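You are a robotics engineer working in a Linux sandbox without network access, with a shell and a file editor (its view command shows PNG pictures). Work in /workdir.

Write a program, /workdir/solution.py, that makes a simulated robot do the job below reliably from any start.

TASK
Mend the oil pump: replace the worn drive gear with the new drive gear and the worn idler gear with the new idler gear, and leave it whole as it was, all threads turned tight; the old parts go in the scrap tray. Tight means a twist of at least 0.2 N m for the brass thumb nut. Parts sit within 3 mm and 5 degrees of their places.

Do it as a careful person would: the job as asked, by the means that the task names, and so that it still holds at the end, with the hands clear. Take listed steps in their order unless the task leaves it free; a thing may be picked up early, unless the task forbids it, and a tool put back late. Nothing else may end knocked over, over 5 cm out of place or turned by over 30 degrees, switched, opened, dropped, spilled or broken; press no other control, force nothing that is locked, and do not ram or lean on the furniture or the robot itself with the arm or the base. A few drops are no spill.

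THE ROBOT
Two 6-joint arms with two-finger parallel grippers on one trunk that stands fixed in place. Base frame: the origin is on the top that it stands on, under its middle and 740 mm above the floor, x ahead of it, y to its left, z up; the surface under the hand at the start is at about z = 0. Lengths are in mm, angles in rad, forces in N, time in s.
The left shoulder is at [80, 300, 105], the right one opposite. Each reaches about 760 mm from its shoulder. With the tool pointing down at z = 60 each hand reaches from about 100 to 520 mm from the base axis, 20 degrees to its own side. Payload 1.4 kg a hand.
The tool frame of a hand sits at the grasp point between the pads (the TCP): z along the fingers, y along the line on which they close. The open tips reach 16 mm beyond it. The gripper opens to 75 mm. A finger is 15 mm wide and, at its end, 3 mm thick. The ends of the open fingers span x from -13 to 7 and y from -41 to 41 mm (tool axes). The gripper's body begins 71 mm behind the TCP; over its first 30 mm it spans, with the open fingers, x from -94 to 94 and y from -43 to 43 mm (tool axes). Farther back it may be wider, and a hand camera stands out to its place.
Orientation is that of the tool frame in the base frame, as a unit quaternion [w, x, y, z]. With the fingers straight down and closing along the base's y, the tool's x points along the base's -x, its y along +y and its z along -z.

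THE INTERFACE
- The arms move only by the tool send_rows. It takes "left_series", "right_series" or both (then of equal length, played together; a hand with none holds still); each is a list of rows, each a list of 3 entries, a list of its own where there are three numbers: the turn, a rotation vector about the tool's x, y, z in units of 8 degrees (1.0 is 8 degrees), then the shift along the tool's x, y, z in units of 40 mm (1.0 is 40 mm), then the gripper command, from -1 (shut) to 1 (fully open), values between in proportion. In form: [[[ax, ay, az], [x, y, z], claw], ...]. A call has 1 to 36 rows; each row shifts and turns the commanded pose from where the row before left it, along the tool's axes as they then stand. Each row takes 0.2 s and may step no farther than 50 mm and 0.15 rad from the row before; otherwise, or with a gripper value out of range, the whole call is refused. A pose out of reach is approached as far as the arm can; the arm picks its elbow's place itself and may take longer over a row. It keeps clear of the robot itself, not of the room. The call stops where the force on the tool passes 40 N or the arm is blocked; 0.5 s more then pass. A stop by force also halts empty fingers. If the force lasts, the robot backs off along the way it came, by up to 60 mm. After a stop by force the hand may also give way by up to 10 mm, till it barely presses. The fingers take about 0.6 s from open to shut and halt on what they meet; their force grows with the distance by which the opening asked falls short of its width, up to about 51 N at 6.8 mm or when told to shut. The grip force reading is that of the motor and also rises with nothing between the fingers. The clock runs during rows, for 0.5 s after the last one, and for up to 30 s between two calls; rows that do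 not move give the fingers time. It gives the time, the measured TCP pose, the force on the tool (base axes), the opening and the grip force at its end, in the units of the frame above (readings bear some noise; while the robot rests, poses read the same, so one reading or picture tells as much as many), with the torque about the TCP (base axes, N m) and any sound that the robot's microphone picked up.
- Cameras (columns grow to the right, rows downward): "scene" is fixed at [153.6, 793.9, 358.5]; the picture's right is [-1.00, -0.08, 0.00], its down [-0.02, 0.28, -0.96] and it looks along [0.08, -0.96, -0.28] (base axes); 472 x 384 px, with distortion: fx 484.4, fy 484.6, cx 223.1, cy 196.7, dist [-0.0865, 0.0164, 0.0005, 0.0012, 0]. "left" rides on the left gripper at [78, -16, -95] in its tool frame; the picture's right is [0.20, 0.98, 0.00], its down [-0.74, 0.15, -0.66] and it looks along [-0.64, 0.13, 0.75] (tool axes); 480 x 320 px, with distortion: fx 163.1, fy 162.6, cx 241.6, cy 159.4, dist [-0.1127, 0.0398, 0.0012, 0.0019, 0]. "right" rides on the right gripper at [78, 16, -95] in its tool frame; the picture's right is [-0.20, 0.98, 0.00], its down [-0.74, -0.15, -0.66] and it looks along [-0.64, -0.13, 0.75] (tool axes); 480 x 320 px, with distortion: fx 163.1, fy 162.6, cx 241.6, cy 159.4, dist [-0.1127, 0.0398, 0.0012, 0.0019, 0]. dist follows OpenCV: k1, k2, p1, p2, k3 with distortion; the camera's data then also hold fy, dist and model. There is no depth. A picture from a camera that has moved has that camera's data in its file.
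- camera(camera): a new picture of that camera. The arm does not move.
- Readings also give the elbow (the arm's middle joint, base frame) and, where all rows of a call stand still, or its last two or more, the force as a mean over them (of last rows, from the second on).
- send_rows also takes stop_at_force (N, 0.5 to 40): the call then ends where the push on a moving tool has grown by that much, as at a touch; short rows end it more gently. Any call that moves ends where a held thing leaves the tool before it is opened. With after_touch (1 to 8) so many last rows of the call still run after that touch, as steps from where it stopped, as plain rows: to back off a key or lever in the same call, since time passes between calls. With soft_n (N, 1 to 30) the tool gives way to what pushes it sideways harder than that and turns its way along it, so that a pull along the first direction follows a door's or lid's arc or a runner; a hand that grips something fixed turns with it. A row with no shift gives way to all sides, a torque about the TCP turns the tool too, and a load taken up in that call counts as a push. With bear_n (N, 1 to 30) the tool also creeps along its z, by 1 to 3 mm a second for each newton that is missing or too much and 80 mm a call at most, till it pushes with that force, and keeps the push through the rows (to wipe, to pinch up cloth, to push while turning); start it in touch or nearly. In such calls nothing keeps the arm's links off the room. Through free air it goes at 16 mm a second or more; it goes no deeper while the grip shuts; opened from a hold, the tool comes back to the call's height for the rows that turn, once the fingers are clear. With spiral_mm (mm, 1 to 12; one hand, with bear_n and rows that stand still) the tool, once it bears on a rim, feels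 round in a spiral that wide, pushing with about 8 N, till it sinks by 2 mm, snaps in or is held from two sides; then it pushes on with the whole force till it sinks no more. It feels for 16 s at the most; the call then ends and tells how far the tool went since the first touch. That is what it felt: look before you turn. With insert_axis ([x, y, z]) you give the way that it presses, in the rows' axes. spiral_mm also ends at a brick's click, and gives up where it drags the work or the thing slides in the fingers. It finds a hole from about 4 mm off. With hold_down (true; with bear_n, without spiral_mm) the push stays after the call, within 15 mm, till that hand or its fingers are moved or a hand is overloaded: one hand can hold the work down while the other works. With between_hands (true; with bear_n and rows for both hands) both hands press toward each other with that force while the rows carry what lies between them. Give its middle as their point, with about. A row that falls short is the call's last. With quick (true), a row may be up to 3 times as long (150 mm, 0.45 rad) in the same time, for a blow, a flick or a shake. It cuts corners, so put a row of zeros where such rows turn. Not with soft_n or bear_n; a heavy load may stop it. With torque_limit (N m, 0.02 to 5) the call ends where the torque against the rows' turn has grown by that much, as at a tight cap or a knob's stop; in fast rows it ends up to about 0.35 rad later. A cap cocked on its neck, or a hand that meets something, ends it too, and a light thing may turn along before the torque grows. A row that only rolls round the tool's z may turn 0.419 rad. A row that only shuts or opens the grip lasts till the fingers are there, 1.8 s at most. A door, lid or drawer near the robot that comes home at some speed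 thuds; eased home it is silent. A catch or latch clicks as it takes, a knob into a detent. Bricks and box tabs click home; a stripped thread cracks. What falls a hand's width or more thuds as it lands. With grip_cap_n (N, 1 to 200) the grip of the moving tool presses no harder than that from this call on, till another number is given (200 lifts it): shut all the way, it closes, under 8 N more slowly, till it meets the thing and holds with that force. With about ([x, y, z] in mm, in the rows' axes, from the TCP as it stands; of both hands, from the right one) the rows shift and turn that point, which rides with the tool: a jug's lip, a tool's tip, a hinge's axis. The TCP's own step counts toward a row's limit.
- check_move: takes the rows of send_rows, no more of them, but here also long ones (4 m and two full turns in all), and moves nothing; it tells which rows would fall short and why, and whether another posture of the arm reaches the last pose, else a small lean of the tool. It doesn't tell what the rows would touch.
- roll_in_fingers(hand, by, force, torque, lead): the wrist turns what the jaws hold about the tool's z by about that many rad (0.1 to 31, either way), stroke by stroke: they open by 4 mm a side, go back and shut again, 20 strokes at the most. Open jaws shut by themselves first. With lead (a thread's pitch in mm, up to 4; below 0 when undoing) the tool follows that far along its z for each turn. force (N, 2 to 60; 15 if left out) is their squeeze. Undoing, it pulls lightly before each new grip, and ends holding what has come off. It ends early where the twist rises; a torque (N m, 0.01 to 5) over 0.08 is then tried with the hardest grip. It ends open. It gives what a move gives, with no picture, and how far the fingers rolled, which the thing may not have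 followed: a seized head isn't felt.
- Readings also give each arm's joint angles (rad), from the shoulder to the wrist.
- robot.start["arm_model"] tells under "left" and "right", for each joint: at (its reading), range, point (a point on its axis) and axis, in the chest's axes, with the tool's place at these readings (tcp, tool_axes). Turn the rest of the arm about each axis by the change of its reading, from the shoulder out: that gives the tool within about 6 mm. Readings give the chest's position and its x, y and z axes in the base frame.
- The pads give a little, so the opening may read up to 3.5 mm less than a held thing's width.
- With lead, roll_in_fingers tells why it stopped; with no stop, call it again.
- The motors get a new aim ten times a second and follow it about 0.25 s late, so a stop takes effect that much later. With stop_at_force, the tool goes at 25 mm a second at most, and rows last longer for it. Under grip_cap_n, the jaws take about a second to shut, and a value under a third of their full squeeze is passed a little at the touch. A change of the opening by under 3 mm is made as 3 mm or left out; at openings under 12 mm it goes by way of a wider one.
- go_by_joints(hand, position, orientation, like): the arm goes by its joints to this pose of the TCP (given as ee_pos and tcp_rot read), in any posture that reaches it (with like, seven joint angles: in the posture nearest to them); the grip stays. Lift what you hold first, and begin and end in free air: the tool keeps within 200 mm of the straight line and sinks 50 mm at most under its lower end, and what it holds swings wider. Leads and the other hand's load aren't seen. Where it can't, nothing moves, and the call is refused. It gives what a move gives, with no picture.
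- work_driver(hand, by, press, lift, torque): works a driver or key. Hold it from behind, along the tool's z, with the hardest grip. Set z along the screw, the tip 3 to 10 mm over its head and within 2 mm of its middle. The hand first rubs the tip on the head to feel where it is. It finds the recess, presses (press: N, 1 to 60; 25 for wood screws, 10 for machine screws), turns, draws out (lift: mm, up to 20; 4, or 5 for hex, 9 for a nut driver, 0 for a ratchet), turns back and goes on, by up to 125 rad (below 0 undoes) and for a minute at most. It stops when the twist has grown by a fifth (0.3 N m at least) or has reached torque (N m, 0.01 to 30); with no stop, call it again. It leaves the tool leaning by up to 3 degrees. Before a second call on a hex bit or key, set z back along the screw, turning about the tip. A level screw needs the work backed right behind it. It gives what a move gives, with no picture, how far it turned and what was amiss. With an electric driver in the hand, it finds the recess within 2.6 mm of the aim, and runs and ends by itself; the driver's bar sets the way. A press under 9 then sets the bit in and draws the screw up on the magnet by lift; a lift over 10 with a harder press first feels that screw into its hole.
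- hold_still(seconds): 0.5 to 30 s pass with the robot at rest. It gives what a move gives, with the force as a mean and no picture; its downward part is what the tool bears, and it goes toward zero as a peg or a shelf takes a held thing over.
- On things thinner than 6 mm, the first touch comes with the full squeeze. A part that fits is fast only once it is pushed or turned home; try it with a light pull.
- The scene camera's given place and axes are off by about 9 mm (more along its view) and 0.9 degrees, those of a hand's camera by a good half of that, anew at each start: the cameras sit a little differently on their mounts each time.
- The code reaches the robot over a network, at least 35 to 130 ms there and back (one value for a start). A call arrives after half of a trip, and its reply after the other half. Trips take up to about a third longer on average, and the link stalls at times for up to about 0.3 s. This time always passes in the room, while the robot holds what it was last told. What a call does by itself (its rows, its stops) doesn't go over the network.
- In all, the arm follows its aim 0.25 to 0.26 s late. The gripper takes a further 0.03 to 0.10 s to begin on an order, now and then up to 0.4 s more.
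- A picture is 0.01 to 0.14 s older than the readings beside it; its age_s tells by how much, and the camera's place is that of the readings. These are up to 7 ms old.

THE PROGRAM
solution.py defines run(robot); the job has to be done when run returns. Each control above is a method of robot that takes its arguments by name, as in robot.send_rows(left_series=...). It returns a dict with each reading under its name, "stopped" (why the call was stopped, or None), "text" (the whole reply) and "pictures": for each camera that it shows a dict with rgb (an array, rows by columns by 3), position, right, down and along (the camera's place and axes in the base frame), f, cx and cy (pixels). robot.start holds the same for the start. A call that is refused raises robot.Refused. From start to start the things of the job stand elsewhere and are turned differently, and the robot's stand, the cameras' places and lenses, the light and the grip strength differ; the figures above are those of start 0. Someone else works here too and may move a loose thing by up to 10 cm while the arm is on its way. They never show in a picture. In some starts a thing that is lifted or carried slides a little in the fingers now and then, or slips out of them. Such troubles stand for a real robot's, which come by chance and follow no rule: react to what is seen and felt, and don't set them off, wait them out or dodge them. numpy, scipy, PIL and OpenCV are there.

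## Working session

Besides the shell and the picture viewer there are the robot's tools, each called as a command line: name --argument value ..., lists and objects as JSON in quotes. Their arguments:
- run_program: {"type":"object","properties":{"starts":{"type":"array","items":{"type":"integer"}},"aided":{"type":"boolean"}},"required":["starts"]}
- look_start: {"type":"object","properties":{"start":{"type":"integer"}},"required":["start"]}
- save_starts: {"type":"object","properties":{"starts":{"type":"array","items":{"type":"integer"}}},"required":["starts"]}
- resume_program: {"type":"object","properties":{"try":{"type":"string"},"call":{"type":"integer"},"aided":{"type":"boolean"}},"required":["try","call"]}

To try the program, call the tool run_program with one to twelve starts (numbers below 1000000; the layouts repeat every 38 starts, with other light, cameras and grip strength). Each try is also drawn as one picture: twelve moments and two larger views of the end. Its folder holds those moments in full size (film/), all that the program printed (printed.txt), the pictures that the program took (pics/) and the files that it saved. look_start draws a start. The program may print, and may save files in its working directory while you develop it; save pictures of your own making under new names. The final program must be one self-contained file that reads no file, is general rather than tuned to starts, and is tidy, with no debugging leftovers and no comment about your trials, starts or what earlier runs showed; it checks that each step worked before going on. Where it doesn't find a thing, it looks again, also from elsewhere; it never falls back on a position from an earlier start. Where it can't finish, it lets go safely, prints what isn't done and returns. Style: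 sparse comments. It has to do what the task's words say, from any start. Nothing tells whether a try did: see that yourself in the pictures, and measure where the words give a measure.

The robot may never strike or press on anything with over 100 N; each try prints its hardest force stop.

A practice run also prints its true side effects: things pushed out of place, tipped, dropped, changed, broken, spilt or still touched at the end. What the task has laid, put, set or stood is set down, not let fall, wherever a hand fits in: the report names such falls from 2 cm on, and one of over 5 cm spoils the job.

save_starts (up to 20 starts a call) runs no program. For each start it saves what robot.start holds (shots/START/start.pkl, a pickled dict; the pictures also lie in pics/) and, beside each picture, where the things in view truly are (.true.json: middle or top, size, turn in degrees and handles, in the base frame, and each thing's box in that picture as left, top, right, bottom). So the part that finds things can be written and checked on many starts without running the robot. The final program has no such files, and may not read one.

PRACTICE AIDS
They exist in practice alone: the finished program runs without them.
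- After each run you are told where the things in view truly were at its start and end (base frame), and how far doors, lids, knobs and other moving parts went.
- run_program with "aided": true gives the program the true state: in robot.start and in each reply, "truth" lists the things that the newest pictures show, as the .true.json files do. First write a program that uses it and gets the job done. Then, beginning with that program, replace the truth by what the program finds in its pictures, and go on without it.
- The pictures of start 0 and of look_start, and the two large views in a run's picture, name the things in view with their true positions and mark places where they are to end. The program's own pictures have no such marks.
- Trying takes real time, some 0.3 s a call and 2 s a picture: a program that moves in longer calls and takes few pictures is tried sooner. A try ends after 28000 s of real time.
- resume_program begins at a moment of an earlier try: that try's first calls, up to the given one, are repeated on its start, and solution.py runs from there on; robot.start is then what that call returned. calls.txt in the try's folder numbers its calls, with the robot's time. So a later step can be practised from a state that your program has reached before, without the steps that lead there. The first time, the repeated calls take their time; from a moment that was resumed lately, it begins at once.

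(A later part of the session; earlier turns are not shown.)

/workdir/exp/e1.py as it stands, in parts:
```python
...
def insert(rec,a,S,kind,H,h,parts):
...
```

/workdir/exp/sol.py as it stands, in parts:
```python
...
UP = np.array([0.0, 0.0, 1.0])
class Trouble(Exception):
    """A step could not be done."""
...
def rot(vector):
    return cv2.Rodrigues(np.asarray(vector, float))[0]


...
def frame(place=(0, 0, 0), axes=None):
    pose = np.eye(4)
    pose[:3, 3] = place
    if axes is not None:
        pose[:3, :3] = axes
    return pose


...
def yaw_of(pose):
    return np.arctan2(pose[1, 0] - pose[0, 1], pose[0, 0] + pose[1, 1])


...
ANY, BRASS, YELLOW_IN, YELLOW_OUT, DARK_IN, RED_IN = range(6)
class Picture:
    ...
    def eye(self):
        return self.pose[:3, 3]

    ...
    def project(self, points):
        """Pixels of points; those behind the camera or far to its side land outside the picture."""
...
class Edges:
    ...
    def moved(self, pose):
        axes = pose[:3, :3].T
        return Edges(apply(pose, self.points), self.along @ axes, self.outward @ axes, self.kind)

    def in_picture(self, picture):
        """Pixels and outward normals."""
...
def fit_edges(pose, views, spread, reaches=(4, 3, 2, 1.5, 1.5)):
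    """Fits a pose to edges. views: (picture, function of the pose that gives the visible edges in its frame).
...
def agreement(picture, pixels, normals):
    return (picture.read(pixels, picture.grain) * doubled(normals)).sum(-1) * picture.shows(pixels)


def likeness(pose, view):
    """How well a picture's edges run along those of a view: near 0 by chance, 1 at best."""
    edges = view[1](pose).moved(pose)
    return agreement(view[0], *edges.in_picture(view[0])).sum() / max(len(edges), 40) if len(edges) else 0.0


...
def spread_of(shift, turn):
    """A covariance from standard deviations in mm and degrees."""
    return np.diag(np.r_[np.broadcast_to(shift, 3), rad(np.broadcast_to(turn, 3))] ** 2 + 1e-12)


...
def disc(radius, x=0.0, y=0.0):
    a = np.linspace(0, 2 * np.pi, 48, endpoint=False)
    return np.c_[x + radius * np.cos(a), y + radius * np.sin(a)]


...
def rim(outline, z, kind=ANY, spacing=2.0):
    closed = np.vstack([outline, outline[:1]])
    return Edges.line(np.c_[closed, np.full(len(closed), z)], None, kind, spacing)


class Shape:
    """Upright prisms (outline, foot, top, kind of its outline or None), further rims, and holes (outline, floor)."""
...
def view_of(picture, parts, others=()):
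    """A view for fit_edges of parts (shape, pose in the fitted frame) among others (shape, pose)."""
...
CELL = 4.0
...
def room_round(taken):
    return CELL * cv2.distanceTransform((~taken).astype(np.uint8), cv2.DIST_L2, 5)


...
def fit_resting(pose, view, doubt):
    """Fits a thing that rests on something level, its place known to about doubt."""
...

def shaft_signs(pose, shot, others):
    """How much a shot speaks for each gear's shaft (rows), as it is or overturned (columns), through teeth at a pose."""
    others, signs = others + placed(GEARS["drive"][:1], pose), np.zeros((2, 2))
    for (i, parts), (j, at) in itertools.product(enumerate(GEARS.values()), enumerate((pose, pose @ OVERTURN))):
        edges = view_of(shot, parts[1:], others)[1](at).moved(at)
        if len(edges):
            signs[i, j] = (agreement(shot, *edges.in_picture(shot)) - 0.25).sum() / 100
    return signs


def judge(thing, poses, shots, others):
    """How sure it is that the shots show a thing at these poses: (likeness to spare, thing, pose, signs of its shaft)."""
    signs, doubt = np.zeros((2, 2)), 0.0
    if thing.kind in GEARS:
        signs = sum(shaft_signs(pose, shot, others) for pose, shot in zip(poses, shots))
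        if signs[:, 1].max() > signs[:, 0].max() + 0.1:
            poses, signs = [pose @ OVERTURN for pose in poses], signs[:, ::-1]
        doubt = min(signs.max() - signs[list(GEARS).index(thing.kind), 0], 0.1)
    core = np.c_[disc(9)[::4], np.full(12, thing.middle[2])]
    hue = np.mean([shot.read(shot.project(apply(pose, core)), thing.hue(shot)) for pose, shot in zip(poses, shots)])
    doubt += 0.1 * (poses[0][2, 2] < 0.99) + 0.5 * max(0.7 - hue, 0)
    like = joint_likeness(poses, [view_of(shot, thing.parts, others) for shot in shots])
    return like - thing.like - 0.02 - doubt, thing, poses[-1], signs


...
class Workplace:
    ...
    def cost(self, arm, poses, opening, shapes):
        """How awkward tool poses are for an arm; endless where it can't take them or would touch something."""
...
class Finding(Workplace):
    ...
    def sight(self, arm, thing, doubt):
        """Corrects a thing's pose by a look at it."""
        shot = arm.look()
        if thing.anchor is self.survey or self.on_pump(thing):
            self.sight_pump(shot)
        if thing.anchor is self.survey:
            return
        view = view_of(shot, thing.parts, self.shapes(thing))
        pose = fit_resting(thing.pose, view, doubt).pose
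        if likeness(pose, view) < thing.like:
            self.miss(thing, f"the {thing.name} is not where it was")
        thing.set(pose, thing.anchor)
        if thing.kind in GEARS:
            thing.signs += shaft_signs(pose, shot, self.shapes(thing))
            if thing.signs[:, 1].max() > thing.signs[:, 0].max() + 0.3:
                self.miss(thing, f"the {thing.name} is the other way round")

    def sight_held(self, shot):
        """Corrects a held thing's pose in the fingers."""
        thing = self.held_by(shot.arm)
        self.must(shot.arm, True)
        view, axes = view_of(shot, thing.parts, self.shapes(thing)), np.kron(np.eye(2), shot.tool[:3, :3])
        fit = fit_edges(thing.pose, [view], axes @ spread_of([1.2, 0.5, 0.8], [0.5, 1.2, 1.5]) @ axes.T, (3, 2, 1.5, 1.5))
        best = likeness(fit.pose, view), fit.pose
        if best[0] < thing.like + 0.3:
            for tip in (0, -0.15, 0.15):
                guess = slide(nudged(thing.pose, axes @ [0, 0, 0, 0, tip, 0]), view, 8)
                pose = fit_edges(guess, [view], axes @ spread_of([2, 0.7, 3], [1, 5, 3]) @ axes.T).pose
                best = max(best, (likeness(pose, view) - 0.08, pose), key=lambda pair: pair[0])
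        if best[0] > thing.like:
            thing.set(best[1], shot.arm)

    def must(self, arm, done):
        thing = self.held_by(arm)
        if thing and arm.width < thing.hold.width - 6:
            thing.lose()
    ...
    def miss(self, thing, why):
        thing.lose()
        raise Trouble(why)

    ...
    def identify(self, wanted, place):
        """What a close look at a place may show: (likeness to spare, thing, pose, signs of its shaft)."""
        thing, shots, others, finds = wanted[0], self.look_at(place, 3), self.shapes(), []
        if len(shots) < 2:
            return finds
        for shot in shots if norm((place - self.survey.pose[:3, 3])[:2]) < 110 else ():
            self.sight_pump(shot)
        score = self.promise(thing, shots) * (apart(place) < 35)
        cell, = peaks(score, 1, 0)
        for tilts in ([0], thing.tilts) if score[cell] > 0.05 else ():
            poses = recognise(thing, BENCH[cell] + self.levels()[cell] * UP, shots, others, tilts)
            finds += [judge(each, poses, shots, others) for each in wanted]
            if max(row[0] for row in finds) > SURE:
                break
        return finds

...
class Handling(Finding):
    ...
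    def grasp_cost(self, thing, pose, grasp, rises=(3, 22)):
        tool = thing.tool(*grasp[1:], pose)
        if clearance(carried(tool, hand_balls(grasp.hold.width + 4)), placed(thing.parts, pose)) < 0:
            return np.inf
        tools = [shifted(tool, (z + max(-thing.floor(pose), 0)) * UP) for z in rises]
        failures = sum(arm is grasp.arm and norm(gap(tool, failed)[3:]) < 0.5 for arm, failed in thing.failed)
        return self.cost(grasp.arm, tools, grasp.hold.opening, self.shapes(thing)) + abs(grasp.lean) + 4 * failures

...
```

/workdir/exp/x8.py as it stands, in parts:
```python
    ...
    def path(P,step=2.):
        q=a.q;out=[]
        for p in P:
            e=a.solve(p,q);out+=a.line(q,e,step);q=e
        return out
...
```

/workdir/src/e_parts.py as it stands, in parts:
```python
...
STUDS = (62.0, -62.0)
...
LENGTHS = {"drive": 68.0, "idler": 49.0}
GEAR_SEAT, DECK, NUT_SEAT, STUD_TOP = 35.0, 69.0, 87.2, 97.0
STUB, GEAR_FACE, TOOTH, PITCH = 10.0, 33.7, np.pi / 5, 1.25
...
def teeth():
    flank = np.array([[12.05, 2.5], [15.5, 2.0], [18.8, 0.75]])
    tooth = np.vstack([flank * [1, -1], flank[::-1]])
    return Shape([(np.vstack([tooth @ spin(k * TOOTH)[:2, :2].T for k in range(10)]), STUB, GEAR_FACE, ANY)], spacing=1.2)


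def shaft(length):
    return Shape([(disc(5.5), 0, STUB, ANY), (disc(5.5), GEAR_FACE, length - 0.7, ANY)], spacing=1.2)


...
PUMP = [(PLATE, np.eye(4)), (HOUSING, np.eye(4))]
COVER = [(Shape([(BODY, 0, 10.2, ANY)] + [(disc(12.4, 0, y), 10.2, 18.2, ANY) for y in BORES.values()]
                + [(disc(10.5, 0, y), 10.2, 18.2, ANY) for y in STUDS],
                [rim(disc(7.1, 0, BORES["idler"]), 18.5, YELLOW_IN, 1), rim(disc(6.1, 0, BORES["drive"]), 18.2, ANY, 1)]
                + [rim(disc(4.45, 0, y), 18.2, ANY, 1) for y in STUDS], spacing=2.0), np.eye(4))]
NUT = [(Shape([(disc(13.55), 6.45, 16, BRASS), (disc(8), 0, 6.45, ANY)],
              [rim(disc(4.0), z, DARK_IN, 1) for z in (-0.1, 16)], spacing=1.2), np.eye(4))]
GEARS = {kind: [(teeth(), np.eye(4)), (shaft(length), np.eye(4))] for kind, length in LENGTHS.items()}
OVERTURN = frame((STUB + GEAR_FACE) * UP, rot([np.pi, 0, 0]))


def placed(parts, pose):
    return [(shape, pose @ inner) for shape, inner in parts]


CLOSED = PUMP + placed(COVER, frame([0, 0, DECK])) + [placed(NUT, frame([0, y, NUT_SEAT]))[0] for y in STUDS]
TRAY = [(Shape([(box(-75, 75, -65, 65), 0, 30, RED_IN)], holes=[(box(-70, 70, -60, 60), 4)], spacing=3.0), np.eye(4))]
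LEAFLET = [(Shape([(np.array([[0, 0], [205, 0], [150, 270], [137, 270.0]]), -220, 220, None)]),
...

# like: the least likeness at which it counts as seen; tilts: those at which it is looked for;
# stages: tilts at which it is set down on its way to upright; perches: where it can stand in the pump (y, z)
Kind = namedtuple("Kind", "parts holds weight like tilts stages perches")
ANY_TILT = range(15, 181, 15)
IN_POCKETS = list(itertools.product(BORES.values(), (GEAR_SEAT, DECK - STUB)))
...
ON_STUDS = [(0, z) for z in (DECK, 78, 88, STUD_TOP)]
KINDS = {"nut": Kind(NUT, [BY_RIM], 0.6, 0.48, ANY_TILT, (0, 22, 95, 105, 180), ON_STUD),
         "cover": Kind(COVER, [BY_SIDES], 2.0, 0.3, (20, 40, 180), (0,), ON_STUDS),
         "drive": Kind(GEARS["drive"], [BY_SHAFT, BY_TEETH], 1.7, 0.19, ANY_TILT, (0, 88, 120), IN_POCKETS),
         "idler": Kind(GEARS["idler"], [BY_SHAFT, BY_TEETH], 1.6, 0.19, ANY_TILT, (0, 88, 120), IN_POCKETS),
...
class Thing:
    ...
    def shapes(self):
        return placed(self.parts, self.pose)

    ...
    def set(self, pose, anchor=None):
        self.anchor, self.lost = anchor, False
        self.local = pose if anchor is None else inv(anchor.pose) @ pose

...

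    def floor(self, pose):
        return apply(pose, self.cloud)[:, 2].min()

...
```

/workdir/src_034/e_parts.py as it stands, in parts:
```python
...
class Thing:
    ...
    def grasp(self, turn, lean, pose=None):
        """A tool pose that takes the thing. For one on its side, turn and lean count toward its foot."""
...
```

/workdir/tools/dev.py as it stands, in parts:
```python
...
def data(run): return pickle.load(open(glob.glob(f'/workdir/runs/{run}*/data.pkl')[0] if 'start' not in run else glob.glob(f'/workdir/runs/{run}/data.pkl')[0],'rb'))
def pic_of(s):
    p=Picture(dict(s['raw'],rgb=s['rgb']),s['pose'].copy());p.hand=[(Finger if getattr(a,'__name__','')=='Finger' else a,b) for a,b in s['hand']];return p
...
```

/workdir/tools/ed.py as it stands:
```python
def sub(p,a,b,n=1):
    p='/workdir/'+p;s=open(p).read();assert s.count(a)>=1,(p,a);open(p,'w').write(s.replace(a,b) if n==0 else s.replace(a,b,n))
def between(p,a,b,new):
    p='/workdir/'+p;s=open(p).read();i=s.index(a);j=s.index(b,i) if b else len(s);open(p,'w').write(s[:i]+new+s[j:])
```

```bash
cd /workdir && cat src/j_job.py; cat exp/y.py; cat exp/dbg.py; cat tools/dev.py
```

```text
# ---------------------------------------------------------------- the job

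TURNING = BY_RIM._replace(opening=41.0)


class Job(Handling):
    """The steps of the repair, each tried again after a mishap."""

    TRIES = 6

    def __init__(self, robot):
        super().__init__(robot)
        self.nuts = [Thing("thumb nut", "nut", yellow, frame([0, y, NUT_SEAT])) for y in STUDS]
        self.cover = Thing("cover", "cover", grey, frame([0, 0, DECK]))
        self.worn, self.new = ([Thing(f"{state} {kind} gear", kind, hue, frame([0, y, GEAR_SEAT]))
                                for kind, y in BORES.items()] for state, hue in (("worn", rusty), ("new", grey)))
        self.things += [*self.nuts, self.cover, *self.worn, *self.new]

    def steps(self):
        return ([("find the pump, the tray and the new gears", self.take_stock, None)]
                + [("unscrew a thumb nut", self.unscrew, nut) for nut in self.nuts]
                + [("take the cover off", self.uncover, self.cover)]
                + [(f"scrap the {gear.name}", self.scrap, gear) for gear in self.worn]
                + [(f"fit the {gear.name}", self.fit_gear, gear) for gear in self.new]
                + [("put the cover on", self.fit_cover, self.cover)]
                + [("screw a thumb nut tight", self.screw_on, nut) for nut in self.nuts])

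    def work(self):
        steps = self.steps()
        while steps and self.attempt(*steps[0]):
            steps.pop(0)
        self.attempt("clear the hands", self.withdraw, None)
        print("Not done: " + "; ".join(step[0] for step in steps) if steps else "The pump is mended.")

    def attempt(self, title, step, thing):
        for again in range(self.TRIES):
            try:
                if again:
                    self.recover()
                step(thing)
                return True
            except (Trouble, self.robot.Refused) as trouble:
                print(f"Trying to {title}: {trouble}")
        return False

    def recover(self):
        """Frees the working hand: it sets down what it holds, and rises."""
        arm = self.active
        if arm and self.held_by(arm):
            self.park(arm)
        elif arm:
            arm.grip(min(max(arm.width + 14, arm.opening), OPEN))
            arm.move(shifted(arm.pose, max(130 - arm.pose[2, 3], 0) * UP), 10)

    def withdraw(self, _):
        self.recover()
        if self.active:
            self.cross(self.active, self.home(self.active))

    def take_stock(self, _):
        if not self.survey:
            for arm in self.arms:
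                self.must(arm, arm.move(pointing([250, arm.chain.foot[1], 160], 0, -0.1)))
            for arm in self.arms:
                self.use(arm)
                if arm.find_mount() < 0.6:
                    print(f"The {arm.side} camera shows its fingers poorly.")
            shots = self.look_round()
            self.survey = survey_pump(self.arms, shots)
            if not self.survey:
                raise Trouble("cannot find the pump")
            for thing in (*self.nuts, self.cover, *self.worn):
                thing.set(self.survey.pose @ thing.seat, self.survey)
            self.fixtures += [shape for pose in find_leaflet(shots) for shape in placed(LEAFLET, pose)]
            self.plain = (in_all(shots, 2, texture) < 0.45) & (in_all(shots, 2, colour) < 0.5)
            self.busy = blobs(in_all(shots, 15, texture), 14)
            self.search([self.tray], shots)
            self.search(self.new, shots)
        for things in ([self.tray], self.new):
            if any(thing.lost for thing in things):
                self.find(*(thing for thing in things if thing.lost))
        self.sort_gears()

    def sort_gears(self):
        """Swaps the new gears' names if their shafts show that they were mixed up."""
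        drive, idler = self.new
        long = [gear.signs[0].max() - gear.signs[1].max() for gear in self.new]
        mixed = long[0] < max(long[1], -0.1) and self.survey not in (drive.anchor, idler.anchor)
        if mixed:
            for key in ("anchor", "local", "lost", "hold", "origin"):
                vars(drive)[key], vars(idler)[key] = vars(idler)[key], vars(drive)[key]
            drive.signs, idler.signs = np.zeros((2, 2, 2))
        return mixed

    def cleared(self, thing):
        """Whether a thing is out of the pump. If it has come to lie on the pump, it is first moved away."""
        for _ in range(4):
            if thing.lost:
                self.find(thing)
            if thing.anchor is self.survey or not self.on_pump(thing):
                return thing.anchor is not self.survey
            self.improve(thing, self.arms)
        raise Trouble(f"cannot get the {thing.name} off the pump")

    # ------------------------------------------------------------ nuts

    def strokes(self, arm, nut):
        """The widest range of headings through which an arm can turn a nut on its stud."""
        seat, shapes = self.survey.pose @ nut.seat, self.shapes(nut)
        headings = arm.bearing(seat[:3, 3]) + np.arange(-2.2, 2.3, 0.2)
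        costs = [self.cost(arm, [nut.tool(heading, 0, TURNING, shifted(seat, z * UP)) for z in (1, 16)],
                           TURNING.opening, shapes) for heading in headings]
        runs = [[heading for heading, _ in run] for fine, run in
                itertools.groupby(zip(headings, costs), lambda pair: pair[1] < 4) if fine]
        run = max(runs, key=len, default=[0.0])
        spare = max(run[-1] - run[0] - 3.6, 0) / 2
        return run[0] + spare, run[-1] - spare

    def arc(self, arm, nut, start, end, rise=0.0, rate=0.35):
        """Joint readings that roll the hand about a nut on its stud, from one heading to another."""
        path = [None]
        for share in np.linspace(0, 1, int(abs(end - start) / rate) + 2)[1:]:
            pose = shifted(nut.pose, share * rise * UP)
            path.append(arm.solve(nut.tool(start + share * (end - start), 0, TURNING, pose), path[-1]))
        return path[1:]

    def regrip(self, arm, nut, start, end, closed=0.0):
        path = self.arc(arm, nut, start, end, rate=0.4)
        self.must(arm, arm.follow([TURNING.opening, *path, path[-1], closed], ease=False, quick=True))
        if abs(arm.width - TURNING.width + 0.5) > 3.5:
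            raise Trouble("the fingers did not close on the nut")

    def comes_off(self, arm):
        """A light pull on the nut in the fingers."""
        before = arm.pose
        self.must(arm, arm.press([shifted(before, 8 * UP)], 4))
        return arm.pose[2, 3] - before[2, 3] > 2.8

    def unscrew(self, nut):
        if self.cleared(nut):
            return
        ranges = {arm: self.strokes(arm, nut) for arm in self.arms}
        arm = max(self.arms, key=lambda each: np.ptp(ranges[each]) - each.reach(nut.pose[:3, 3]) / 150)
        low, high = ranges[arm]
        if high - low < 0.7:
            raise Trouble("no room to turn the nut")
        self.close_on(nut, Grasp(arm, (low + high) / 2, 0.0, TURNING))
        start, rise = (low + high) / 2, PITCH / (2 * np.pi)
        while nut.local[2, 3] < NUT_SEAT + 16:
            self.must(arm, arm.follow(self.arc(arm, nut, start, high, (high - start) * rise), quick=True))
            nut.local = shifted(nut.local, (high - start) * rise * UP)
            if nut.local[2, 3] > NUT_SEAT + 5.5 and self.comes_off(arm):
                nut.local = shifted(nut.local, 6 * UP)
                self.lift(arm, nut, 18)
                return self.park(arm)
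            start = low
            nut.local[2, 3] = min(nut.local[2, 3], STUD_TOP - 1.5)
            self.regrip(arm, nut, high, low)
        raise Trouble("the nut does not come off")

    def start_nut(self, nut):
        """Sets a nut on its stud and turns it till the thread holds. Returns the arm."""
        def after(arm, held):
            return 6 - np.ptp(self.strokes(arm, nut)) if np.ptp(self.strokes(arm, nut)) > 1.5 else np.inf

        arm = self.fetch(nut, after, (0.0,))
        low, high = self.strokes(arm, nut)

        def tool(z, heading=high, shift=0):
            yaw = yaw_of(pointing([0, 0, 0], heading) @ nut.local)
            return upright(apply(self.survey.pose, [0, nut.seat[1, 3], z]) + shift, yaw) @ inv(nut.local)

        self.travel(arm, tool(118))
        self.look_over(arm)
        arm.relax()
        for _ in range(4):
            self.must(arm, arm.move(tool(107), 8))
            self.look_over(arm)
            shift = arm.settle(tool(100), 0.7, nut.local[:3, 3])
            self.must(arm, arm.press([tool(91, high, shift)]))
            path = [arm.q]
            for heading in np.linspace(high, low, int((high - low) / 0.14) + 2)[1:]:
                path.append(arm.solve(tool(91.5, heading, shift), path[-1]))
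            self.must(arm, arm.follow(path[1:], ease=False))
            if not self.comes_off(arm):
                arm.load = 0.0
                nut.set(self.survey.pose @ frame([0, nut.seat[1, 3], STUD_TOP - 2 - PITCH * (high - low) / 6.3]), self.survey)
                arm.relax()
                return arm
            self.must(arm, arm.move(tool(107, low), 8))
        raise Trouble("the nut does not take the thread")

    def screw_on(self, nut):
        if nut.lost:
            self.find(nut)
        if nut.anchor is self.survey:
            arm = max(self.arms, key=lambda each: np.ptp(self.strokes(each, nut)))
            low, high = self.strokes(arm, nut)
            self.close_on(nut, Grasp(arm, low, 0.0, TURNING))
        else:
            arm = self.start_nut(nut)
            low, high = self.strokes(arm, nut)
        sink = PITCH * (high - low) / (2 * np.pi)
        for _ in range(int(12 / sink)):
            self.regrip(arm, nut, low, high, TURNING.width - 4.5)  # so light that the pads slip once the nut is down
            self.must(arm, arm.follow(self.arc(arm, nut, high, low, -sink, 0.25), ease=False, quick=True))
            nut.local[2, 3] = max(nut.local[2, 3] - sink, NUT_SEAT)
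            if arm.twist > 0.2 and self.tighten(arm, nut, low, min(low + 1.5, high)):
                return
        raise Trouble("the nut does not come tight")

    def tighten(self, arm, nut, low, high):
        """Turns a nut on in small steps till the twist is well over what is asked."""
        self.regrip(arm, nut, low, high)
        twists = []
        for q in self.arc(arm, nut, high, low, rate=0.1):
            self.must(arm, arm.follow([q], ease=False))
            twists.append(arm.twist)
            if twists[-1] > 0.45 or len(twists) > 3 and min(twists[-4:]) > 0.33:
                arm.grip(TURNING.opening)
                self.must(arm, arm.move(shifted(arm.pose, 25 * UP), 8))
                nut.local = nut.seat.copy()
                return True
        return False

    # ------------------------------------------------------------ cover and gears

    def look_over(self, arm):
        self.sight_held(self.sight_pump(arm.look()))

    def over_seat(self, thing):
        """A held thing's pose from its seat."""
        return inv(self.survey.pose @ thing.seat) @ thing.pose

    def seated(self, thing):
        """Whether a thing is in its place in the pump. Looks for it if it is lost."""
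        if thing.lost:
            self.find(thing)
        return thing.anchor is self.survey and norm(self.over_seat(thing)[:3, 3]) < 2.5

    def uncover(self, cover):
        if not self.cleared(cover):
            self.park(self.fetch(cover, lambda arm, held: self.placing(cover, arm, held, 0.0, [arm])[0]))

    def scrap(self, gear):
        def placing(arm, held):
            options, shapes = [], self.shapes(gear)
            axes = turned_to(held, 0.0 if tilt_of(DOWN @ held[:3, :3]) < 0.5 else np.pi / 2)
            heading = np.arctan2(*(axes @ held[:3, :3].T)[1::-1, 1]) - np.pi / 2
            for x, y, turn in itertools.product((-30, 30), (-18, 18), (-0.8, 0, 0.8)):
                place = apply(self.tray.pose, [x, y, 4])
                pose = gear.resting(place, spin(arm.bearing(place) + turn - heading) @ axes)
                room = clearance(np.c_[apply(pose, gear.cloud), 0 * gear.cloud[:, 0]],
                                 [shape for other in self.worn if other.anchor is self.tray for shape in other.shapes])
                wall = (np.abs(apply(inv(self.tray.pose) @ pose, gear.cloud)[:, :2]) - (62, 52)).max()
                cost = self.cost(arm, [pose @ inv(held)], 54 if axes[2, 2] < 0.9 else 35, shapes)
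                options.append((cost + (40 - room) / 5 + max(wall, 0), pose))
            return cheapest(options)

        if self.tray.lost:
            self.find(self.tray)
        if gear.lost:
            self.find(gear)
        if gear.anchor is not self.tray:
            arm = self.fetch(gear, lambda arm, held: placing(arm, held)[0], any_way_up=True)
            self.travel(arm, shifted(placing(arm, gear.local)[1] @ inv(gear.local), 80 * UP))
            self.sight(arm, self.tray, 10)
            self.put(arm, placing(arm, gear.local)[1], self.tray)

    def fit_gear(self, gear):
        """Puts a gear in tipped, so that one side of the pocket's rim guides it, with its teeth in the other's gaps."""
        out = np.array([0, np.sign(gear.seat[1, 3]), 0])
        mates = [yaw_of(other.local) for other in self.new if other.anchor is self.survey and other is not gear]
        phase = TOOTH / 2 - sum(mates)

        def tool(held, yaw, z, aside=0.0, tip=0.0):
            face = frame([0, gear.seat[1, 3], DECK + z] + aside * out, rot(np.cross(UP, out) * tip) @ spin(yaw))
            return self.survey.pose @ face @ frame(-STUB * UP) @ inv(held)

        def best_yaw(arm, held):
            ways = [(yaw, [tool(held, yaw, 6, -4, 0.105), tool(held, yaw, -10), tool(held, yaw, -20)])
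                    for yaw in phase + TOOTH * np.arange(10)]
            return min((self.cost(arm, way, narrow(BY_SHAFT).opening, self.shapes(gear)), yaw) for yaw, way in ways)

        if self.seated(gear):
            return
        arm = self.fetch(gear, lambda arm, held: best_yaw(arm, held)[0])
        if self.sort_gears():
            raise Trouble("this is the other gear")
        yaw, shift = best_yaw(arm, gear.local)[1], np.zeros(3)

        def at(*place):
            return shifted(tool(gear.local, yaw + twist, *place), shift)

        twist = 0.0
        self.travel(arm, at(55))
        self.look_over(arm)
        self.must(arm, arm.move(at(25), 10))
        arm.relax()
        self.look_over(arm)
        for twist in (0.0, 0.0, 0.08, -0.08, 0.16, -0.16, 0.3):
            shift = np.zeros(3)
            self.must(arm, arm.move(at(14, -4, 0.105), 6))
            self.look_over(arm)
            shift = arm.settle(at(6, -4, 0.105), 1.2, apply(gear.local, STUB * UP)) * [1, 1, 0.5]
            self.must(arm, arm.press([at(-2.5, -4, 0.105)]))
            self.must(arm, arm.press([at(-3.5, 4, 0.105)], 1.5))
            self.must(arm, arm.press([at(-10, 1.5)], 1.5))
            if self.over_seat(gear)[2, 3] < 20:
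                self.must(arm, arm.press([at(-31)], 3))
            arm.relax()
            if self.over_seat(gear)[2, 3] < 3:
                self.look_over(arm)
                turned = yaw_of(self.over_seat(gear))
                self.let_go(arm, self.survey, 30)
                gear.local = gear.seat @ upright([0, 0, 0], turned)
                return
            self.must(arm, arm.move(at(8), 4))
        raise Trouble(f"the {gear.name} does not go in")

    def fit_cover(self, cover):
        def tool(held, z):
            return self.survey.pose @ frame(z * UP) @ inv(held)

        def after(arm, held):
            return self.cost(arm, [tool(held, z) for z in (DECK + 3, 108)], OPEN, self.shapes(cover))

        if self.seated(cover):
            return
        arm = self.fetch(cover, after)
        self.travel(arm, tool(cover.local, 125))
        self.look_over(arm)
        arm.relax()
        for _ in range(6):
            self.must(arm, arm.move(tool(cover.local, 113), 5))
            self.look_over(arm)
            shift = arm.settle(tool(cover.local, 106), 0.7, cover.local[:3, 3])
            self.must(arm, arm.press([shifted(tool(cover.local, 90), shift)]))
            if self.over_seat(cover)[2, 3] < 25:
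                self.must(arm, arm.press([shifted(tool(cover.local, DECK - 6), shift)], 3))
            arm.relax()
            if self.over_seat(cover)[2, 3] < 2.5:
                self.let_go(arm, self.survey, 45)
                cover.local = cover.seat
                return
        raise Trouble("the cover does not go on")


def run(robot):
    Job(robot).work()
from dbg import *
Job.TRIES=6
DROPS={}
rng=np.random.default_rng()
o_lift=Handling.lift
def lift(j,arm,thing,height):
    """Test bed: lets a lifted thing fall once per step."""
    from_pump=thing.anchor is j.survey
    o_lift(j,arm,thing,height)
    key=STATE['k']
    if key in DROPS or thing.tilted or rng.random()>(0.3 if thing.kind=='cover' and not from_pump else 0.8): return
    DROPS[key]=1
    a=rng.uniform(0,6.28);r=rng.uniform(0,45) if from_pump else rng.uniform(0,30)
    z=(rng.uniform(108,118) if from_pump else rng.uniform(60,100))-thing.pose[2,3]
    up=shifted(arm.pose,max(z,0)*UP);side=np.array([np.cos(a),np.sin(a),0])
    arm.move(up,20)
    path=arm.through([shifted(up,side*r)],15);last=arm.through([shifted(up,side*(r+20))],10,path[-1])
    arm.opening=0.0
    arm.follow(path,ease=False)
    arm.opening=min(thing.hold.width+20,75)
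    arm.follow(last,ease=False)
    arm.move(shifted(arm.pose,25*UP),20)
    arm.grip(0.0)
    log('DROP',thing.name,P(thing.pose))
    j.must(arm,True)
Handling.lift=lift
@guarded
def run(rec): go(rec)
"""Development only: logs the job's inner steps."""
import sol,harness,time,os,sys
from sol import *
from harness import *
def R(): return harness.REC
OUT=[]
def log(*a):
    r=R();t=r.last['time_s'] if r.last else 0
    s=f'[{r.n} {t:.0f}] '+' '.join(str(x) for x in a)
    open('log.txt','a').write(s+'\n')
def P(pose): return np.r_[pose[:3,3],np.degrees(pose[:2,2]),np.degrees(yaw_of(pose))].round(1)
def truth(thing):
    key={'nut':'nut','cover':'cover','tray':'tray'}.get(thing.kind,thing.name)
    L=[t for t in getattr(R(),'raw_truth',[]) if key in t['name'] and 'centre' in t]
    if not L: return ''
    t=min(L,key=lambda t:norm(np.array(t['centre'][:2])-thing.pose[:2,3]))
    return f"T{t['centre'][:2]} z{t['foot_top_z'][0]} y{t['yaw']} t{t['tilt']}"
def wrap_m(cls,name,after=None,before=None):
    o=getattr(cls,name)
    def f(*a,**k):
        if before: before(*a,**k)
        t=time.time();r=o(*a,**k)
        if after: after(r,time.time()-t,*a,**k)
        return r
    setattr(cls,name,f)
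STATE={}
def keep(r,t,arm):
    j=STATE.get('job');rec=R()
    import cv2
    rec.keep(STATE.get('step',''),r,q=r.q,side=arm.side,width=r.width,tool=r.tool,
             things=[(x.name,x.kind,x.pose,x.lost,type(x.anchor).__name__) for x in j.things],pump=j.survey.pose if j.survey else None)
    rec.shots[-1]['truth']=None
wrap_m(Arm,'look',keep)
LIKES=[]
ol=sol.likeness
def lk(p,v): r=ol(p,v);LIKES.append(r);return r
sol.likeness=lk
def L():
    s=' '.join(f'{x:.2f}' for x in LIKES[-4:]);LIKES.clear();return s
N=lambda:f'#{len(R().shots)-1}'
o_s=Survey.sight
def sg(s,shot,*a,**k):
    b=shot.refresh().tool.copy();r=o_s(s,shot,*a,**k)
    if STATE['job'].survey: log('  pump',N(),f'{r:.2f}',(gap(b,shot.tool)*DEG).round(1))
    return r
Survey.sight=sg
o_h=Finding.sight
def hs(j,arm,thing,doubt):
    b=thing.pose;LIKES.clear()
    try: return o_h(j,arm,thing,doubt)
    finally:
        if thing.anchor is not j.survey: log('  sight',N(),thing.name,L(),P(thing.pose),'d',(thing.pose-b)[:3,3].round(1),truth(thing))
Finding.sight=hs
o_hh=Finding.sight_held
def hh(j,shot):
    arm=shot.arm;t=j.held_by(arm);b=t.local;LIKES.clear();o_hh(j,shot);log('  held',N(),L(),t.local[:3,3].round(1),'d',(gap(b,t.local)*DEG).round(1),'at',P(t.pose),'w',arm.width,truth(t))
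Finding.sight_held=hh
o_r=sol.recognise
def rg(thing,place,shots,others,tilts):
    t=time.time();r=o_r(thing,place,shots,others,tilts);STATE['rec']=(place,len(tilts),f'{time.time()-t:.1f}s');return r
sol.recognise=rg
o_j=sol.judge
def jg(thing,poses,shots,others):
    LIKES.clear();r=o_j(thing,poses,shots,others)
    log('  judge',N(),thing.name,*STATE['rec'],f'spare {r[0]:.2f}',np.round(LIKES,2),apply(r[2],thing.middle).round(0),'tilt',round(np.degrees(tilt_of(r[2]))),r[3].ravel() if thing.kind in GEARS else '');return r
sol.judge=jg
wrap_m(Finding,'find',lambda r,t,j,*w:log(' FOUND',[(x.name,x.place.round(0),round(np.degrees(tilt_of(x.pose))),type(x.anchor).__name__,truth(x)) for x in w]))
wrap_m(Finding,'search_pump',lambda r,t,j,thing,*a:log(' search_pump',N(),thing.name,'lost' if thing.lost else P(thing.local),f'{max(LIKES or [0]):.2f}',truth(thing)),lambda *a:LIKES.clear())
wrap_m(Job,'sort_gears',lambda r,t,j:log(' sort',r,[g.signs.ravel() for g in j.new]))
wrap_m(Handling,'choose',lambda r,t,j,thing,*a:log(' choose',thing.name,r and (r.arm.side,round(r.turn,2),r.lean,tuple(r.hold)),f'{t:.1f}s'))
wrap_m(Handling,'put',before=lambda j,arm,pose,*a:log(' put',arm.side,pose is not None and (P(pose),round(np.degrees(tilt_of(pose))))))
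wrap_m(Handling,'let_go',before=lambda j,arm,*a:log(' let go',P(j.held_by(arm).pose),arm.force))
wrap_m(Handling,'close_on',lambda r,t,j,thing,g:log(' closed',thing.name,g.arm.width,(apply(inv(g.arm.pose)@thing.pose,g.hold.height*UP)-PINCH).round(1)))
wrap_m(Job,'strokes',lambda r,t,j,arm,nut:log('  strokes',arm.side,np.round(r,1)))
wrap_m(Job,'comes_off',lambda r,t,j,arm:log('  pull',r,arm.pose[2,3].round(1),arm.force))
def pressed(r,t,arm,poses,*a,**k):
    j=STATE['job'];h=j.held_by(arm)
    if h and h.seat is not None and norm(j.over_seat(h)[:2,3])<20: log('   press',P(j.over_seat(h)),arm.force)
wrap_m(Arm,'press',pressed)
def sent(r,t,arm,*a,**k):
    if not r: log('   STOP',arm.side,P(arm.pose),arm.force,arm.reply[arm.side+'_torque'],extra(arm.reply)[-230:])
    elif 'heard' in arm.reply['text'] or 'sound' in arm.reply['text']: log('   SOUND',extra(arm.reply)[-200:])
wrap_m(Arm,'send',sent)
wrap_m(Job,'tighten',lambda r,t,j,arm,nut,*a:log('  tighten',r,[e[3][arm.side+'_torque'][2] for e in R().log[-10:] if e[1]=='send_rows']))
wrap_m(Job,'regrip',before=lambda j,arm,nut,*a:log('   stroke end',arm.twist,arm.force,'grip',arm.reply[arm.side+'_grip_force'],arm.width,'z',nut.local[2,3].round(1),truth(nut)))
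def begin(j,title,step,thing):
    STATE['job']=j;STATE['step']=title;log('STEP',title)
    k=STATE['k']=STATE.get('k',-1)+1
    pickle.dump((R().n,j),open(f'ck_{k}.pkl','wb'))
wrap_m(Job,'attempt',before=begin)
def pr(*a): print(*a);log('PRINT',*a)
sol.print=pr
def go(rec,run=None,first=0,last=99):
    j=rec.restore(run,first) if run else Job(rec)
    STATE['job']=j;STATE['k']=first-1
    steps=j.steps()[first:last+1];j.steps=lambda:steps
    Job.__getstate__=lambda s:{k:v for k,v in s.__dict__.items() if k!='steps'}
    t=time.process_time();j.work();print('sim',rec.last['time_s'],'calls',rec.n,'pics',len(rec.shots),'cpu',round(time.process_time()-t))
import sys;sys.path.insert(0,'/workdir/tools')
import vt,pickle,glob,json
from vt import sheet,load,zoom,qR,ortho,circ
for f in sorted(glob.glob('/workdir/src/*.py')): exec(compile(open(f).read(),f,'exec'))
np.set_printoptions(precision=2,suppress=True,linewidth=190)
DEG=np.array([1,1,1,57.296,57.296,57.296])
sys.path.insert(0,'/workdir/exp')
def data(run): return pickle.load(open(glob.glob(f'/workdir/runs/{run}*/data.pkl')[0] if 'start' not in run else glob.glob(f'/workdir/runs/{run}/data.pkl')[0],'rb'))
def pic_of(s):
    p=Picture(dict(s['raw'],rgb=s['rgb']),s['pose'].copy());p.hand=[(Finger if getattr(a,'__name__','')=='Finger' else a,b) for a,b in s['hand']];return p
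def crop(s,centre,r=60,k=3,pts=()):
    p=pic_of(s);c=p.project(centre)
    c=np.clip(c,[r,r],p.size-r)
    return zoom(dict(rgb=p.rgb),(c[0]-r,c[1]-r,c[0]+r,c[1]+r),k,[(p.project(P),col) for P,col in pts])
class _R:
    def __init__(s,st): s.start=st
def survey(run):
    import sol
    d=data(run);old,T=pickle.load(open(glob.glob(f'/workdir/runs/{run}/arms.pkl')[0],'rb'))
    arms={}
    for s,o in old.items():
        a=Arm.__new__(Arm);a.__dict__.update(o.__dict__);c=Chain.__new__(Chain);c.__dict__.update(o.chain.__dict__);a.chain=c;arms[s]=a
    shots=[]
    for s in d['shots']:
        a=arms[s['side']];a.q,a.width=s['q'],s['width']
        p=Shot(dict(s['raw'],rgb=s['rgb']),s['pose']).taken(a);o=arms['left' if s['side']=='right' else 'right']
        p.robot=np.vstack([a.links(a.q),o.links(o.solve(pointing([250 if o.side=='right' else 200,o.chain.foot[1],160],0,-.1)))]);shots.append(p)
    return arms,shots,{k[0]:v for k,v in T.items()}
RUNS=sorted(p.split('/')[-1] for p in glob.glob('/workdir/runs/02[89]_*'))
def ready(run):
    arms,shots,T=survey(run)
    for p in shots: p.free=p.uncovered(np.vstack([p.robot,carried(p.tool,hand_balls(p.width))]))
    S=survey_pump(list(arms.values()),shots)
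    return arms,shots,T,S
def top(a,lo,hi,marks=(),k=2):
    im=np.nan_to_num((a-lo)/(hi-lo)).clip(0,1)*255
    im=np.dstack([im]*3) if im.ndim==2 else im
    im=cv2.resize(im.astype(np.uint8),None,fx=k,fy=k,interpolation=cv2.INTER_NEAREST)
    for (x,y),col in marks: cv2.circle(im,(int(((y-BENCH[0,0,1])/CELL+.5)*k),int(((x-BENCH[0,0,0])/CELL+.5)*k)),7*k,col,1)
    return np.ascontiguousarray(im[::-1,::-1])
def overlay(s,parts,pose,others=(),r=36,k=5,both=True):
    p=pic_of(s);e=view_of(p,parts,others)[1](pose).moved(pose);px,n=e.in_picture(p);a=agreement(p,px,n)
    c=p.project(apply(pose,np.vstack([q.cloud for q,_ in parts]).mean(0)));c=np.clip(c,[r,r],p.size-r).astype(int);box=(c[0]-r,c[1]-r,c[0]+r,c[1]+r)
    d=dict(rgb=(255*(p.rgb/255.)**.7).astype(np.uint8))
    o=zoom(d,box,k,[(px[a>.3],(0,255,0)),(px[a<=.3],(255,0,0))])
    return np.hstack([zoom(d,box,k),o]) if both else o
def context(s,*skip):
    o=list(POLE)+(placed(PUMP,s['pump']) if s['pump'] is not None else [])
    for n,k,pose,lost,anc in s['things']:
        if not lost and n not in skip: o+=placed(KINDS[k].parts,pose)
    return o
```

```bash
cd /workdir && cat > tools/t1.py <<'E'
from dev import *
d=data('035_start12');S=d['shots']
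print(S[41]['pump'][:3,3],np.degrees(yaw_of(S[41]['pump'])))
ims=[]
for i in (35,36,37,41,82,99):
    s=S[i];ims.append(cv2.resize(s['rgb'],None,fx=1,fy=1))
    p=pic_of(s);c=p.project(np.array([200,-44,14.]));cv2.circle(ims[-1],tuple(c.astype(int)),14,(255,0,0),1)
cv2.imwrite('view/a.png',np.vstack([np.hstack(ims[:3]),np.hstack(ims[3:])])[...,::-1])
E
cd tools && python3 t1.py 2>&1 | tail -3; ls /workdir/tools/view 2>/dev/null | head
```

```text
[174.04 -98.19   0.  ] 1.1679324086431337
```

```bash
cd /workdir && python3 tools/t1.py && ls -la view/a.png
```

```text
[174.04 -98.19   0.  ] 1.1679324086431337
-rw-r--r-- 1 agent agent 1290921 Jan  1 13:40 view/a.png
```

View /workdir/view/a.png

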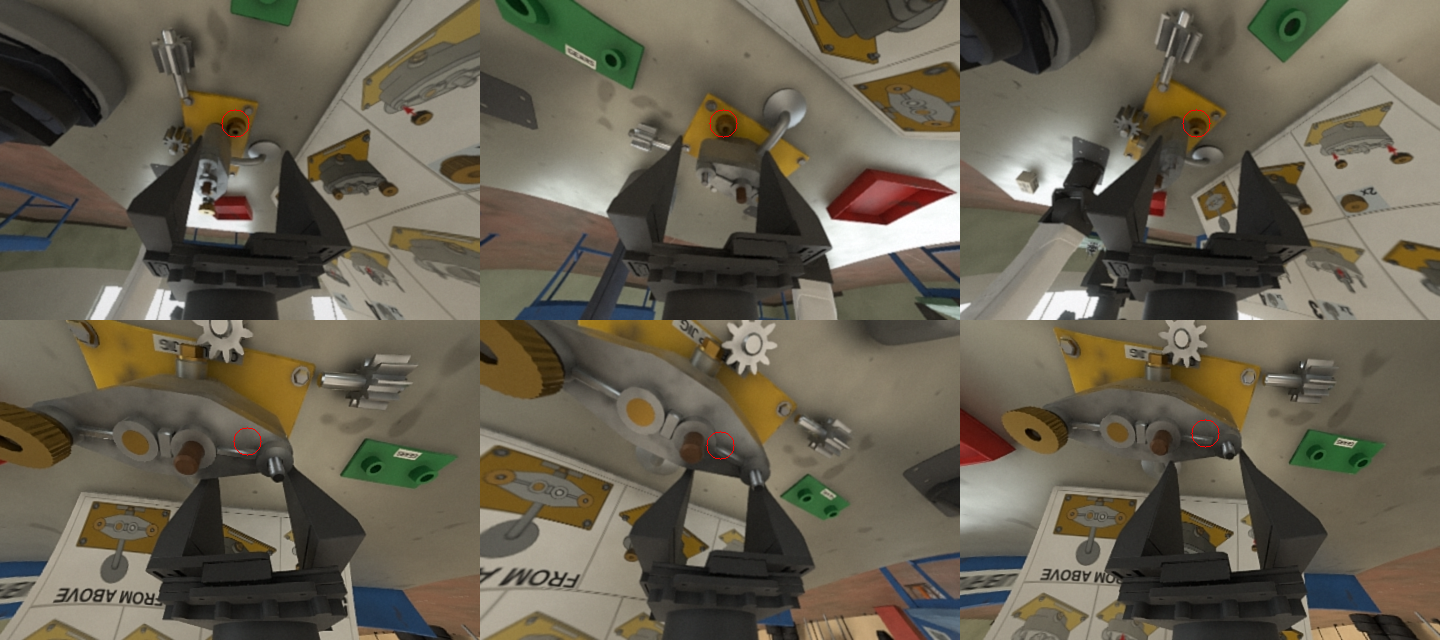

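```bash
cd /workdir && cat tools/ed.py && cat exp/harness.py && cat tools/lg.py && sed -n 1,200p runs/035_start12/log.txt | grep -n "" | sed -n 1,5p
```

```text
def sub(p,a,b,n=1):
    p='/workdir/'+p;s=open(p).read();assert s.count(a)>=1,(p,a);open(p,'w').write(s.replace(a,b) if n==0 else s.replace(a,b,n))
def between(p,a,b,new):
    p='/workdir/'+p;s=open(p).read();i=s.index(a);j=s.index(b,i) if b else len(s);open(p,'w').write(s[:i]+new+s[j:])
"""Development only: records calls, keeps checkpoints."""
import pickle,glob,os,json,traceback,numpy as np
np.set_printoptions(precision=2,suppress=True,linewidth=200)
DEG=np.array([1,1,1,57.296,57.296,57.296])
REC=None
def _rec(): return REC
class Rec:
    def __init__(s,robot):
        global REC
        REC=s;s.robot=robot;s.start=robot.start;s.Refused=robot.Refused;s.n=0;s.log=[];s.shots=[];s.truth={};s.last=None
        s.seen(robot.start)
    def __reduce__(s): return (_rec,())
    def seen(s,r):
        t=r.get('truth')
        if t: s.raw_truth=t
    def __getattr__(s,name):
        f=getattr(s.robot,name)
        def call(**k):
            r=f(**k);s.n+=1;s.seen(r)
            s.log.append((s.n,name,k,{a:b for a,b in r.items() if a!='pictures'}))
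            if name!='camera' and 'time_s' in r: s.last=r
            return r
        return call
    def keep(s,tag,picture,**k):
        s.shots.append(dict(tag=tag,n=s.n,rgb=picture.rgb,pose=picture.pose.copy(),raw=dict(f=picture.focal[0],fy=picture.focal[1],cx=picture.centre[0],cy=picture.centre[1],dist=picture.dist),hand=list(picture.hand),truth=getattr(s,'raw_truth',None),**k))
    def checkpoint(s,name,state):
        pickle.dump((s.n,state),open(f'ck_{name}.pkl','wb'));print('CHECKPOINT',name,'call',s.n)
    def restore(s,run,name):
        s.n,state=pickle.load(open(glob.glob(f'/workdir/runs/{run}*/ck_{name}.pkl')[0],'rb'));return state
    def save(s): pickle.dump(dict(log=s.log,shots=s.shots),open('data.pkl','wb'))
def guarded(f):
    def run(robot):
        rec=Rec(robot)
        try: f(rec)
        except Exception: print(traceback.format_exc())
        finally: rec.save()
    return run
def show(tag,a,goal=None):
    from sol import gap
    r=a.reply;h=a.side
    print(f"[{REC.n} {r['time_s']}] {tag} {h[0]}",a.pose[:3,3],'' if goal is None else gap(goal,a.pose)*DEG,'F',r[h+'_force'],r[h+'_torque'],'w',r[h+'_width'],r[h+'_grip_force'],r['stopped'] or '')
def extra(r):
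    "the reply's text without the plain readings"
    return ' | '.join(l for l in r['text'].split('\n') if not l.startswith(('left_','right_','chest','time_s')))
def tr(*names):
    for t in REC.raw_truth:
        if any(n in t['name'] for n in names): print('      truth',t['name'],t.get('centre',t.get('top')),'yaw',t.get('yaw'),'tilt',t.get('tilt'),t.get('foot_top_z'))
import sys,re,glob
run=sys.argv[1];pat=sys.argv[2] if len(sys.argv)>2 else '';n=int(sys.argv[3]) if len(sys.argv)>3 else 40;skip=sys.argv[4] if len(sys.argv)>4 else '  pump #|stroke|pull False'
L=open(glob.glob(f'/workdir/runs/{run}/log.txt')[0]).read().split('\n')
i=next((k for k,l in enumerate(L) if re.search(pat,l)),len(L))
out=[re.sub(r'np\.float64\(([^)]*)\)',r'\1',l) for l in L[i:] if not re.search(skip,l)]
for l in out[:n]: print(re.sub(r'\[ ','[',re.sub(' +',' ',l))[:210])
1:[0 0] STEP find the pump, the tray and the new gears
2:[55 105]   pump #21 0.76 [-0.8 -0.7 -0.4 -0.5 -0.2  0.4]
3:[55 105]   pump #21 0.85 [ 1.9 -0.4 -0.  -0.1 -0.3 -0.4]
4:[55 105]   pump #21 0.75 [-0.1  0.5 -0.1 -0.  -0.1  0.2]
5:[55 105]   judge #21 new drive gear [112. -72.   0.] 1 0.5s spare 0.04 [0.47 0.24 0.34] [115. -80.  23.] tilt 1 [-0.22  0.03  0.27  0.04]
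```

```bash
cd /workdir && cat > /tmp/e.py <<'E'
import sys;sys.path.insert(0,'/workdir/tools')
from ed import *
sub('src/f_search.py','''    return CELL * cv2.distanceTransform((~taken).astype(np.uint8), cv2.DIST_L2, 5)''','''    return CELL * cv2.distanceTransform((~taken).astype(np.uint8), cv2.DIST_L2, 5).clip(0, 1000)''')
sub('src/e_parts.py','''NUT = [(Shape([(disc(13.55), 6.45, 16, BRASS), (disc(8), 0, 6.45, ANY)],
              [rim(disc(4.0), z, DARK_IN, 1) for z in (-0.1, 16)], spacing=1.2), np.eye(4))]
GEARS = {kind: [(teeth(), np.eye(4)), (shaft(length), np.eye(4))] for kind, length in LENGTHS.items()}
OVERTURN = frame((STUB + GEAR_FACE) * UP, rot([np.pi, 0, 0]))
''','''NUT = [(Shape([(disc(13.55), 6.45, 16, BRASS)], [rim(disc(4), 16, DARK_IN, 1)], spacing=1.2), np.eye(4)),
       (Shape([(disc(8), 0, 6.45, ANY)], [rim(disc(4), -0.1, DARK_IN, 1)], spacing=1.2), np.eye(4))]
GEARS = {kind: [(teeth(), np.eye(4)), (shaft(length), np.eye(4))] for kind, length in LENGTHS.items()}
''')
sub('src/e_parts.py','''[placed(NUT, frame([0, y, NUT_SEAT]))[0] for y in STUDS]''','''[part for y in STUDS for part in placed(NUT, frame([0, y, NUT_SEAT]))]''')
sub('src/e_parts.py','''CLOSED = PUMP + placed(COVER, frame([0, 0, DECK])) + [part''','''CLOSED = PUMP + placed(COVER, frame([0, 0, DECK]))
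CLOSED += [part''')
sub('src/e_parts.py','''    def floor(self, pose):''','''    def overturned(self, pose):
        """The pose with the first part (teeth or rim) in the same place and the shaft the other way round."""
        body = self.parts[0][0]
        return pose @ frame((body.low[2] + body.high[2]) * UP, rot([np.pi, 0, 0]))

    def floor(self, pose):''')
between('src/f_search.py','def shaft_signs','    core = np.c_','''def shaft_signs(thing, pose, shot, others):
    """How much a shot speaks for the shaft of each kind alike (rows), as it is or overturned (columns)."""
    others, signs = others + placed(thing.parts[:1], pose), np.zeros((2, 2))
    kinds = GEARS.values() if thing.kind in GEARS else [thing.parts] * 2
    for (i, parts), (j, at) in itertools.product(enumerate(kinds), enumerate((pose, thing.overturned(pose)))):
        edges = view_of(shot, parts[1:], others)[1](at).moved(at) if parts[1:] else ()
        if len(edges):
            signs[i, j] = (agreement(shot, *edges.in_picture(shot)) - 0.25).sum() / 100
    return signs


def speak_against(signs, margin):
    return signs[:, 1].max() > signs[:, 0].max() + margin


def judge(thing, poses, shots, others):
    """How sure it is that the shots show a thing at these poses: (likeness to spare, thing, pose, shaft signs)."""
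    signs = sum(shaft_signs(thing, pose, shot, others) for pose, shot in zip(poses, shots))
    if speak_against(signs, 0.1):
        poses, signs = list(map(thing.overturned, poses)), signs[:, ::-1]
    doubt = min(signs.max() - signs[int(thing.kind == "idler"), 0], 0.1)
''')
sub('src/f_search.py','''    doubt += 0.1 * (poses[0][2, 2] < 0.99) + 0.5 * max(0.7 - hue, 0)''','''    doubt += 0.1 * (abs(poses[0][2, 2]) < 0.99) + 0.5 * max(0.7 - hue, 0)''')
between('src/h_finding.py','        view = view_of(shot, thing.parts, self.shapes(thing))\n        pose = fit_resting','    def sight_held','''        view = view_of(shot, thing.parts, self.shapes(thing))
        if len(view[1](thing.pose)) < 40:
            return
        pose = fit_resting(thing.pose, view, doubt).pose
        if likeness(pose, view) < thing.like:
            self.miss(thing, f"the {thing.name} is not where it was")
        thing.set(pose, thing.anchor)
        thing.signs += shaft_signs(thing, pose, shot, self.shapes(thing))
        if speak_against(thing.signs, 0.3):
            self.miss(thing, f"the {thing.name} is the other way round")

''')
sub('src/h_finding.py','''        if best[0] > thing.like:
            thing.set(best[1], shot.arm)
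''','''        if best[0] > thing.like:
            thing.set(best[1], shot.arm)
        if thing.kind == "nut" and speak_against(shaft_signs(thing, best[1], shot, self.shapes(thing)), 0.2):
            thing.set(thing.overturned(best[1]), shot.arm)
            raise Trouble(f"the {thing.name} is the other way round")
''')
sub('src/h_finding.py','''        fit = fit_edges(thing.pose, [view], axes @ spread_of([1.2, 0.5, 0.8], [0.5, 1.2, 1.5]) @ axes.T, (3, 2, 1.5, 1.5))
        best = likeness(fit.pose, view), fit.pose
''','''        spread = axes @ spread_of([1.2, 0.5, 0.8], [0.5, 1.2, 1.5]) @ axes.T
        pose = fit_edges(thing.pose, [view], spread, (3, 2, 1.5, 1.5)).pose
        best = likeness(pose, view), pose
''')
sub('src/h_finding.py','''for tilts in ([0], thing.tilts) if''','''for tilts in thing.tilts if''')
sub('src/e_parts.py','''ANY_TILT = range(15, 181, 15)''','''ANY_TILT = range(15, 166, 15)''')
sub('src/e_parts.py','''tilts: those at which it is looked for;''','''tilts: those at which it is looked for, first and then;''')
sub('src/e_parts.py','''0.48, ANY_TILT,''','''0.48, ((0, 180), ANY_TILT),''')
sub('src/e_parts.py','''0.3, (20, 40, 180),''','''0.3, ((0,), (20, 40, 180)),''')
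sub('src/e_parts.py','''0.19, ANY_TILT,''','''0.19, ((0,), (*ANY_TILT, 180)),''',0)
sub('src/i_handling.py','''        return self.cost(grasp.arm, tools, grasp.hold.opening, self.shapes(thing)) + abs(grasp.lean) + 4 * failures''','''        cost = self.cost(grasp.arm, tools, grasp.hold.opening, self.shapes(thing)) + abs(grasp.lean) + 4 * failures
        return cost + 5 * self.screened(thing.cloud[::4] @ pose[:3, :3].T + pose[:3, 3], tool @ grasp.arm.mount)''')
E
python3 /tmp/e.py; grep -n "OVERTURN" src/*.py exp/*.py | grep -v sol.py; sed -n '/def look_at/,/return shots/p' src/g_shop.py | head -5
```

```text
    def look_at(self, point, count, height=110, aside=0.0):
        """Shots from several sides of what rests at a point."""
        options, shapes, height = [], self.shapes(), max(height, point[2] + 80)
        for arm, (back, z, lean), turn in itertools.product(
                self.arms, [(10, 0, 0), (30, 25, 0), (50, 0, 0.25), (110, 15, 0.2), (170, 25, 0.2)],
```

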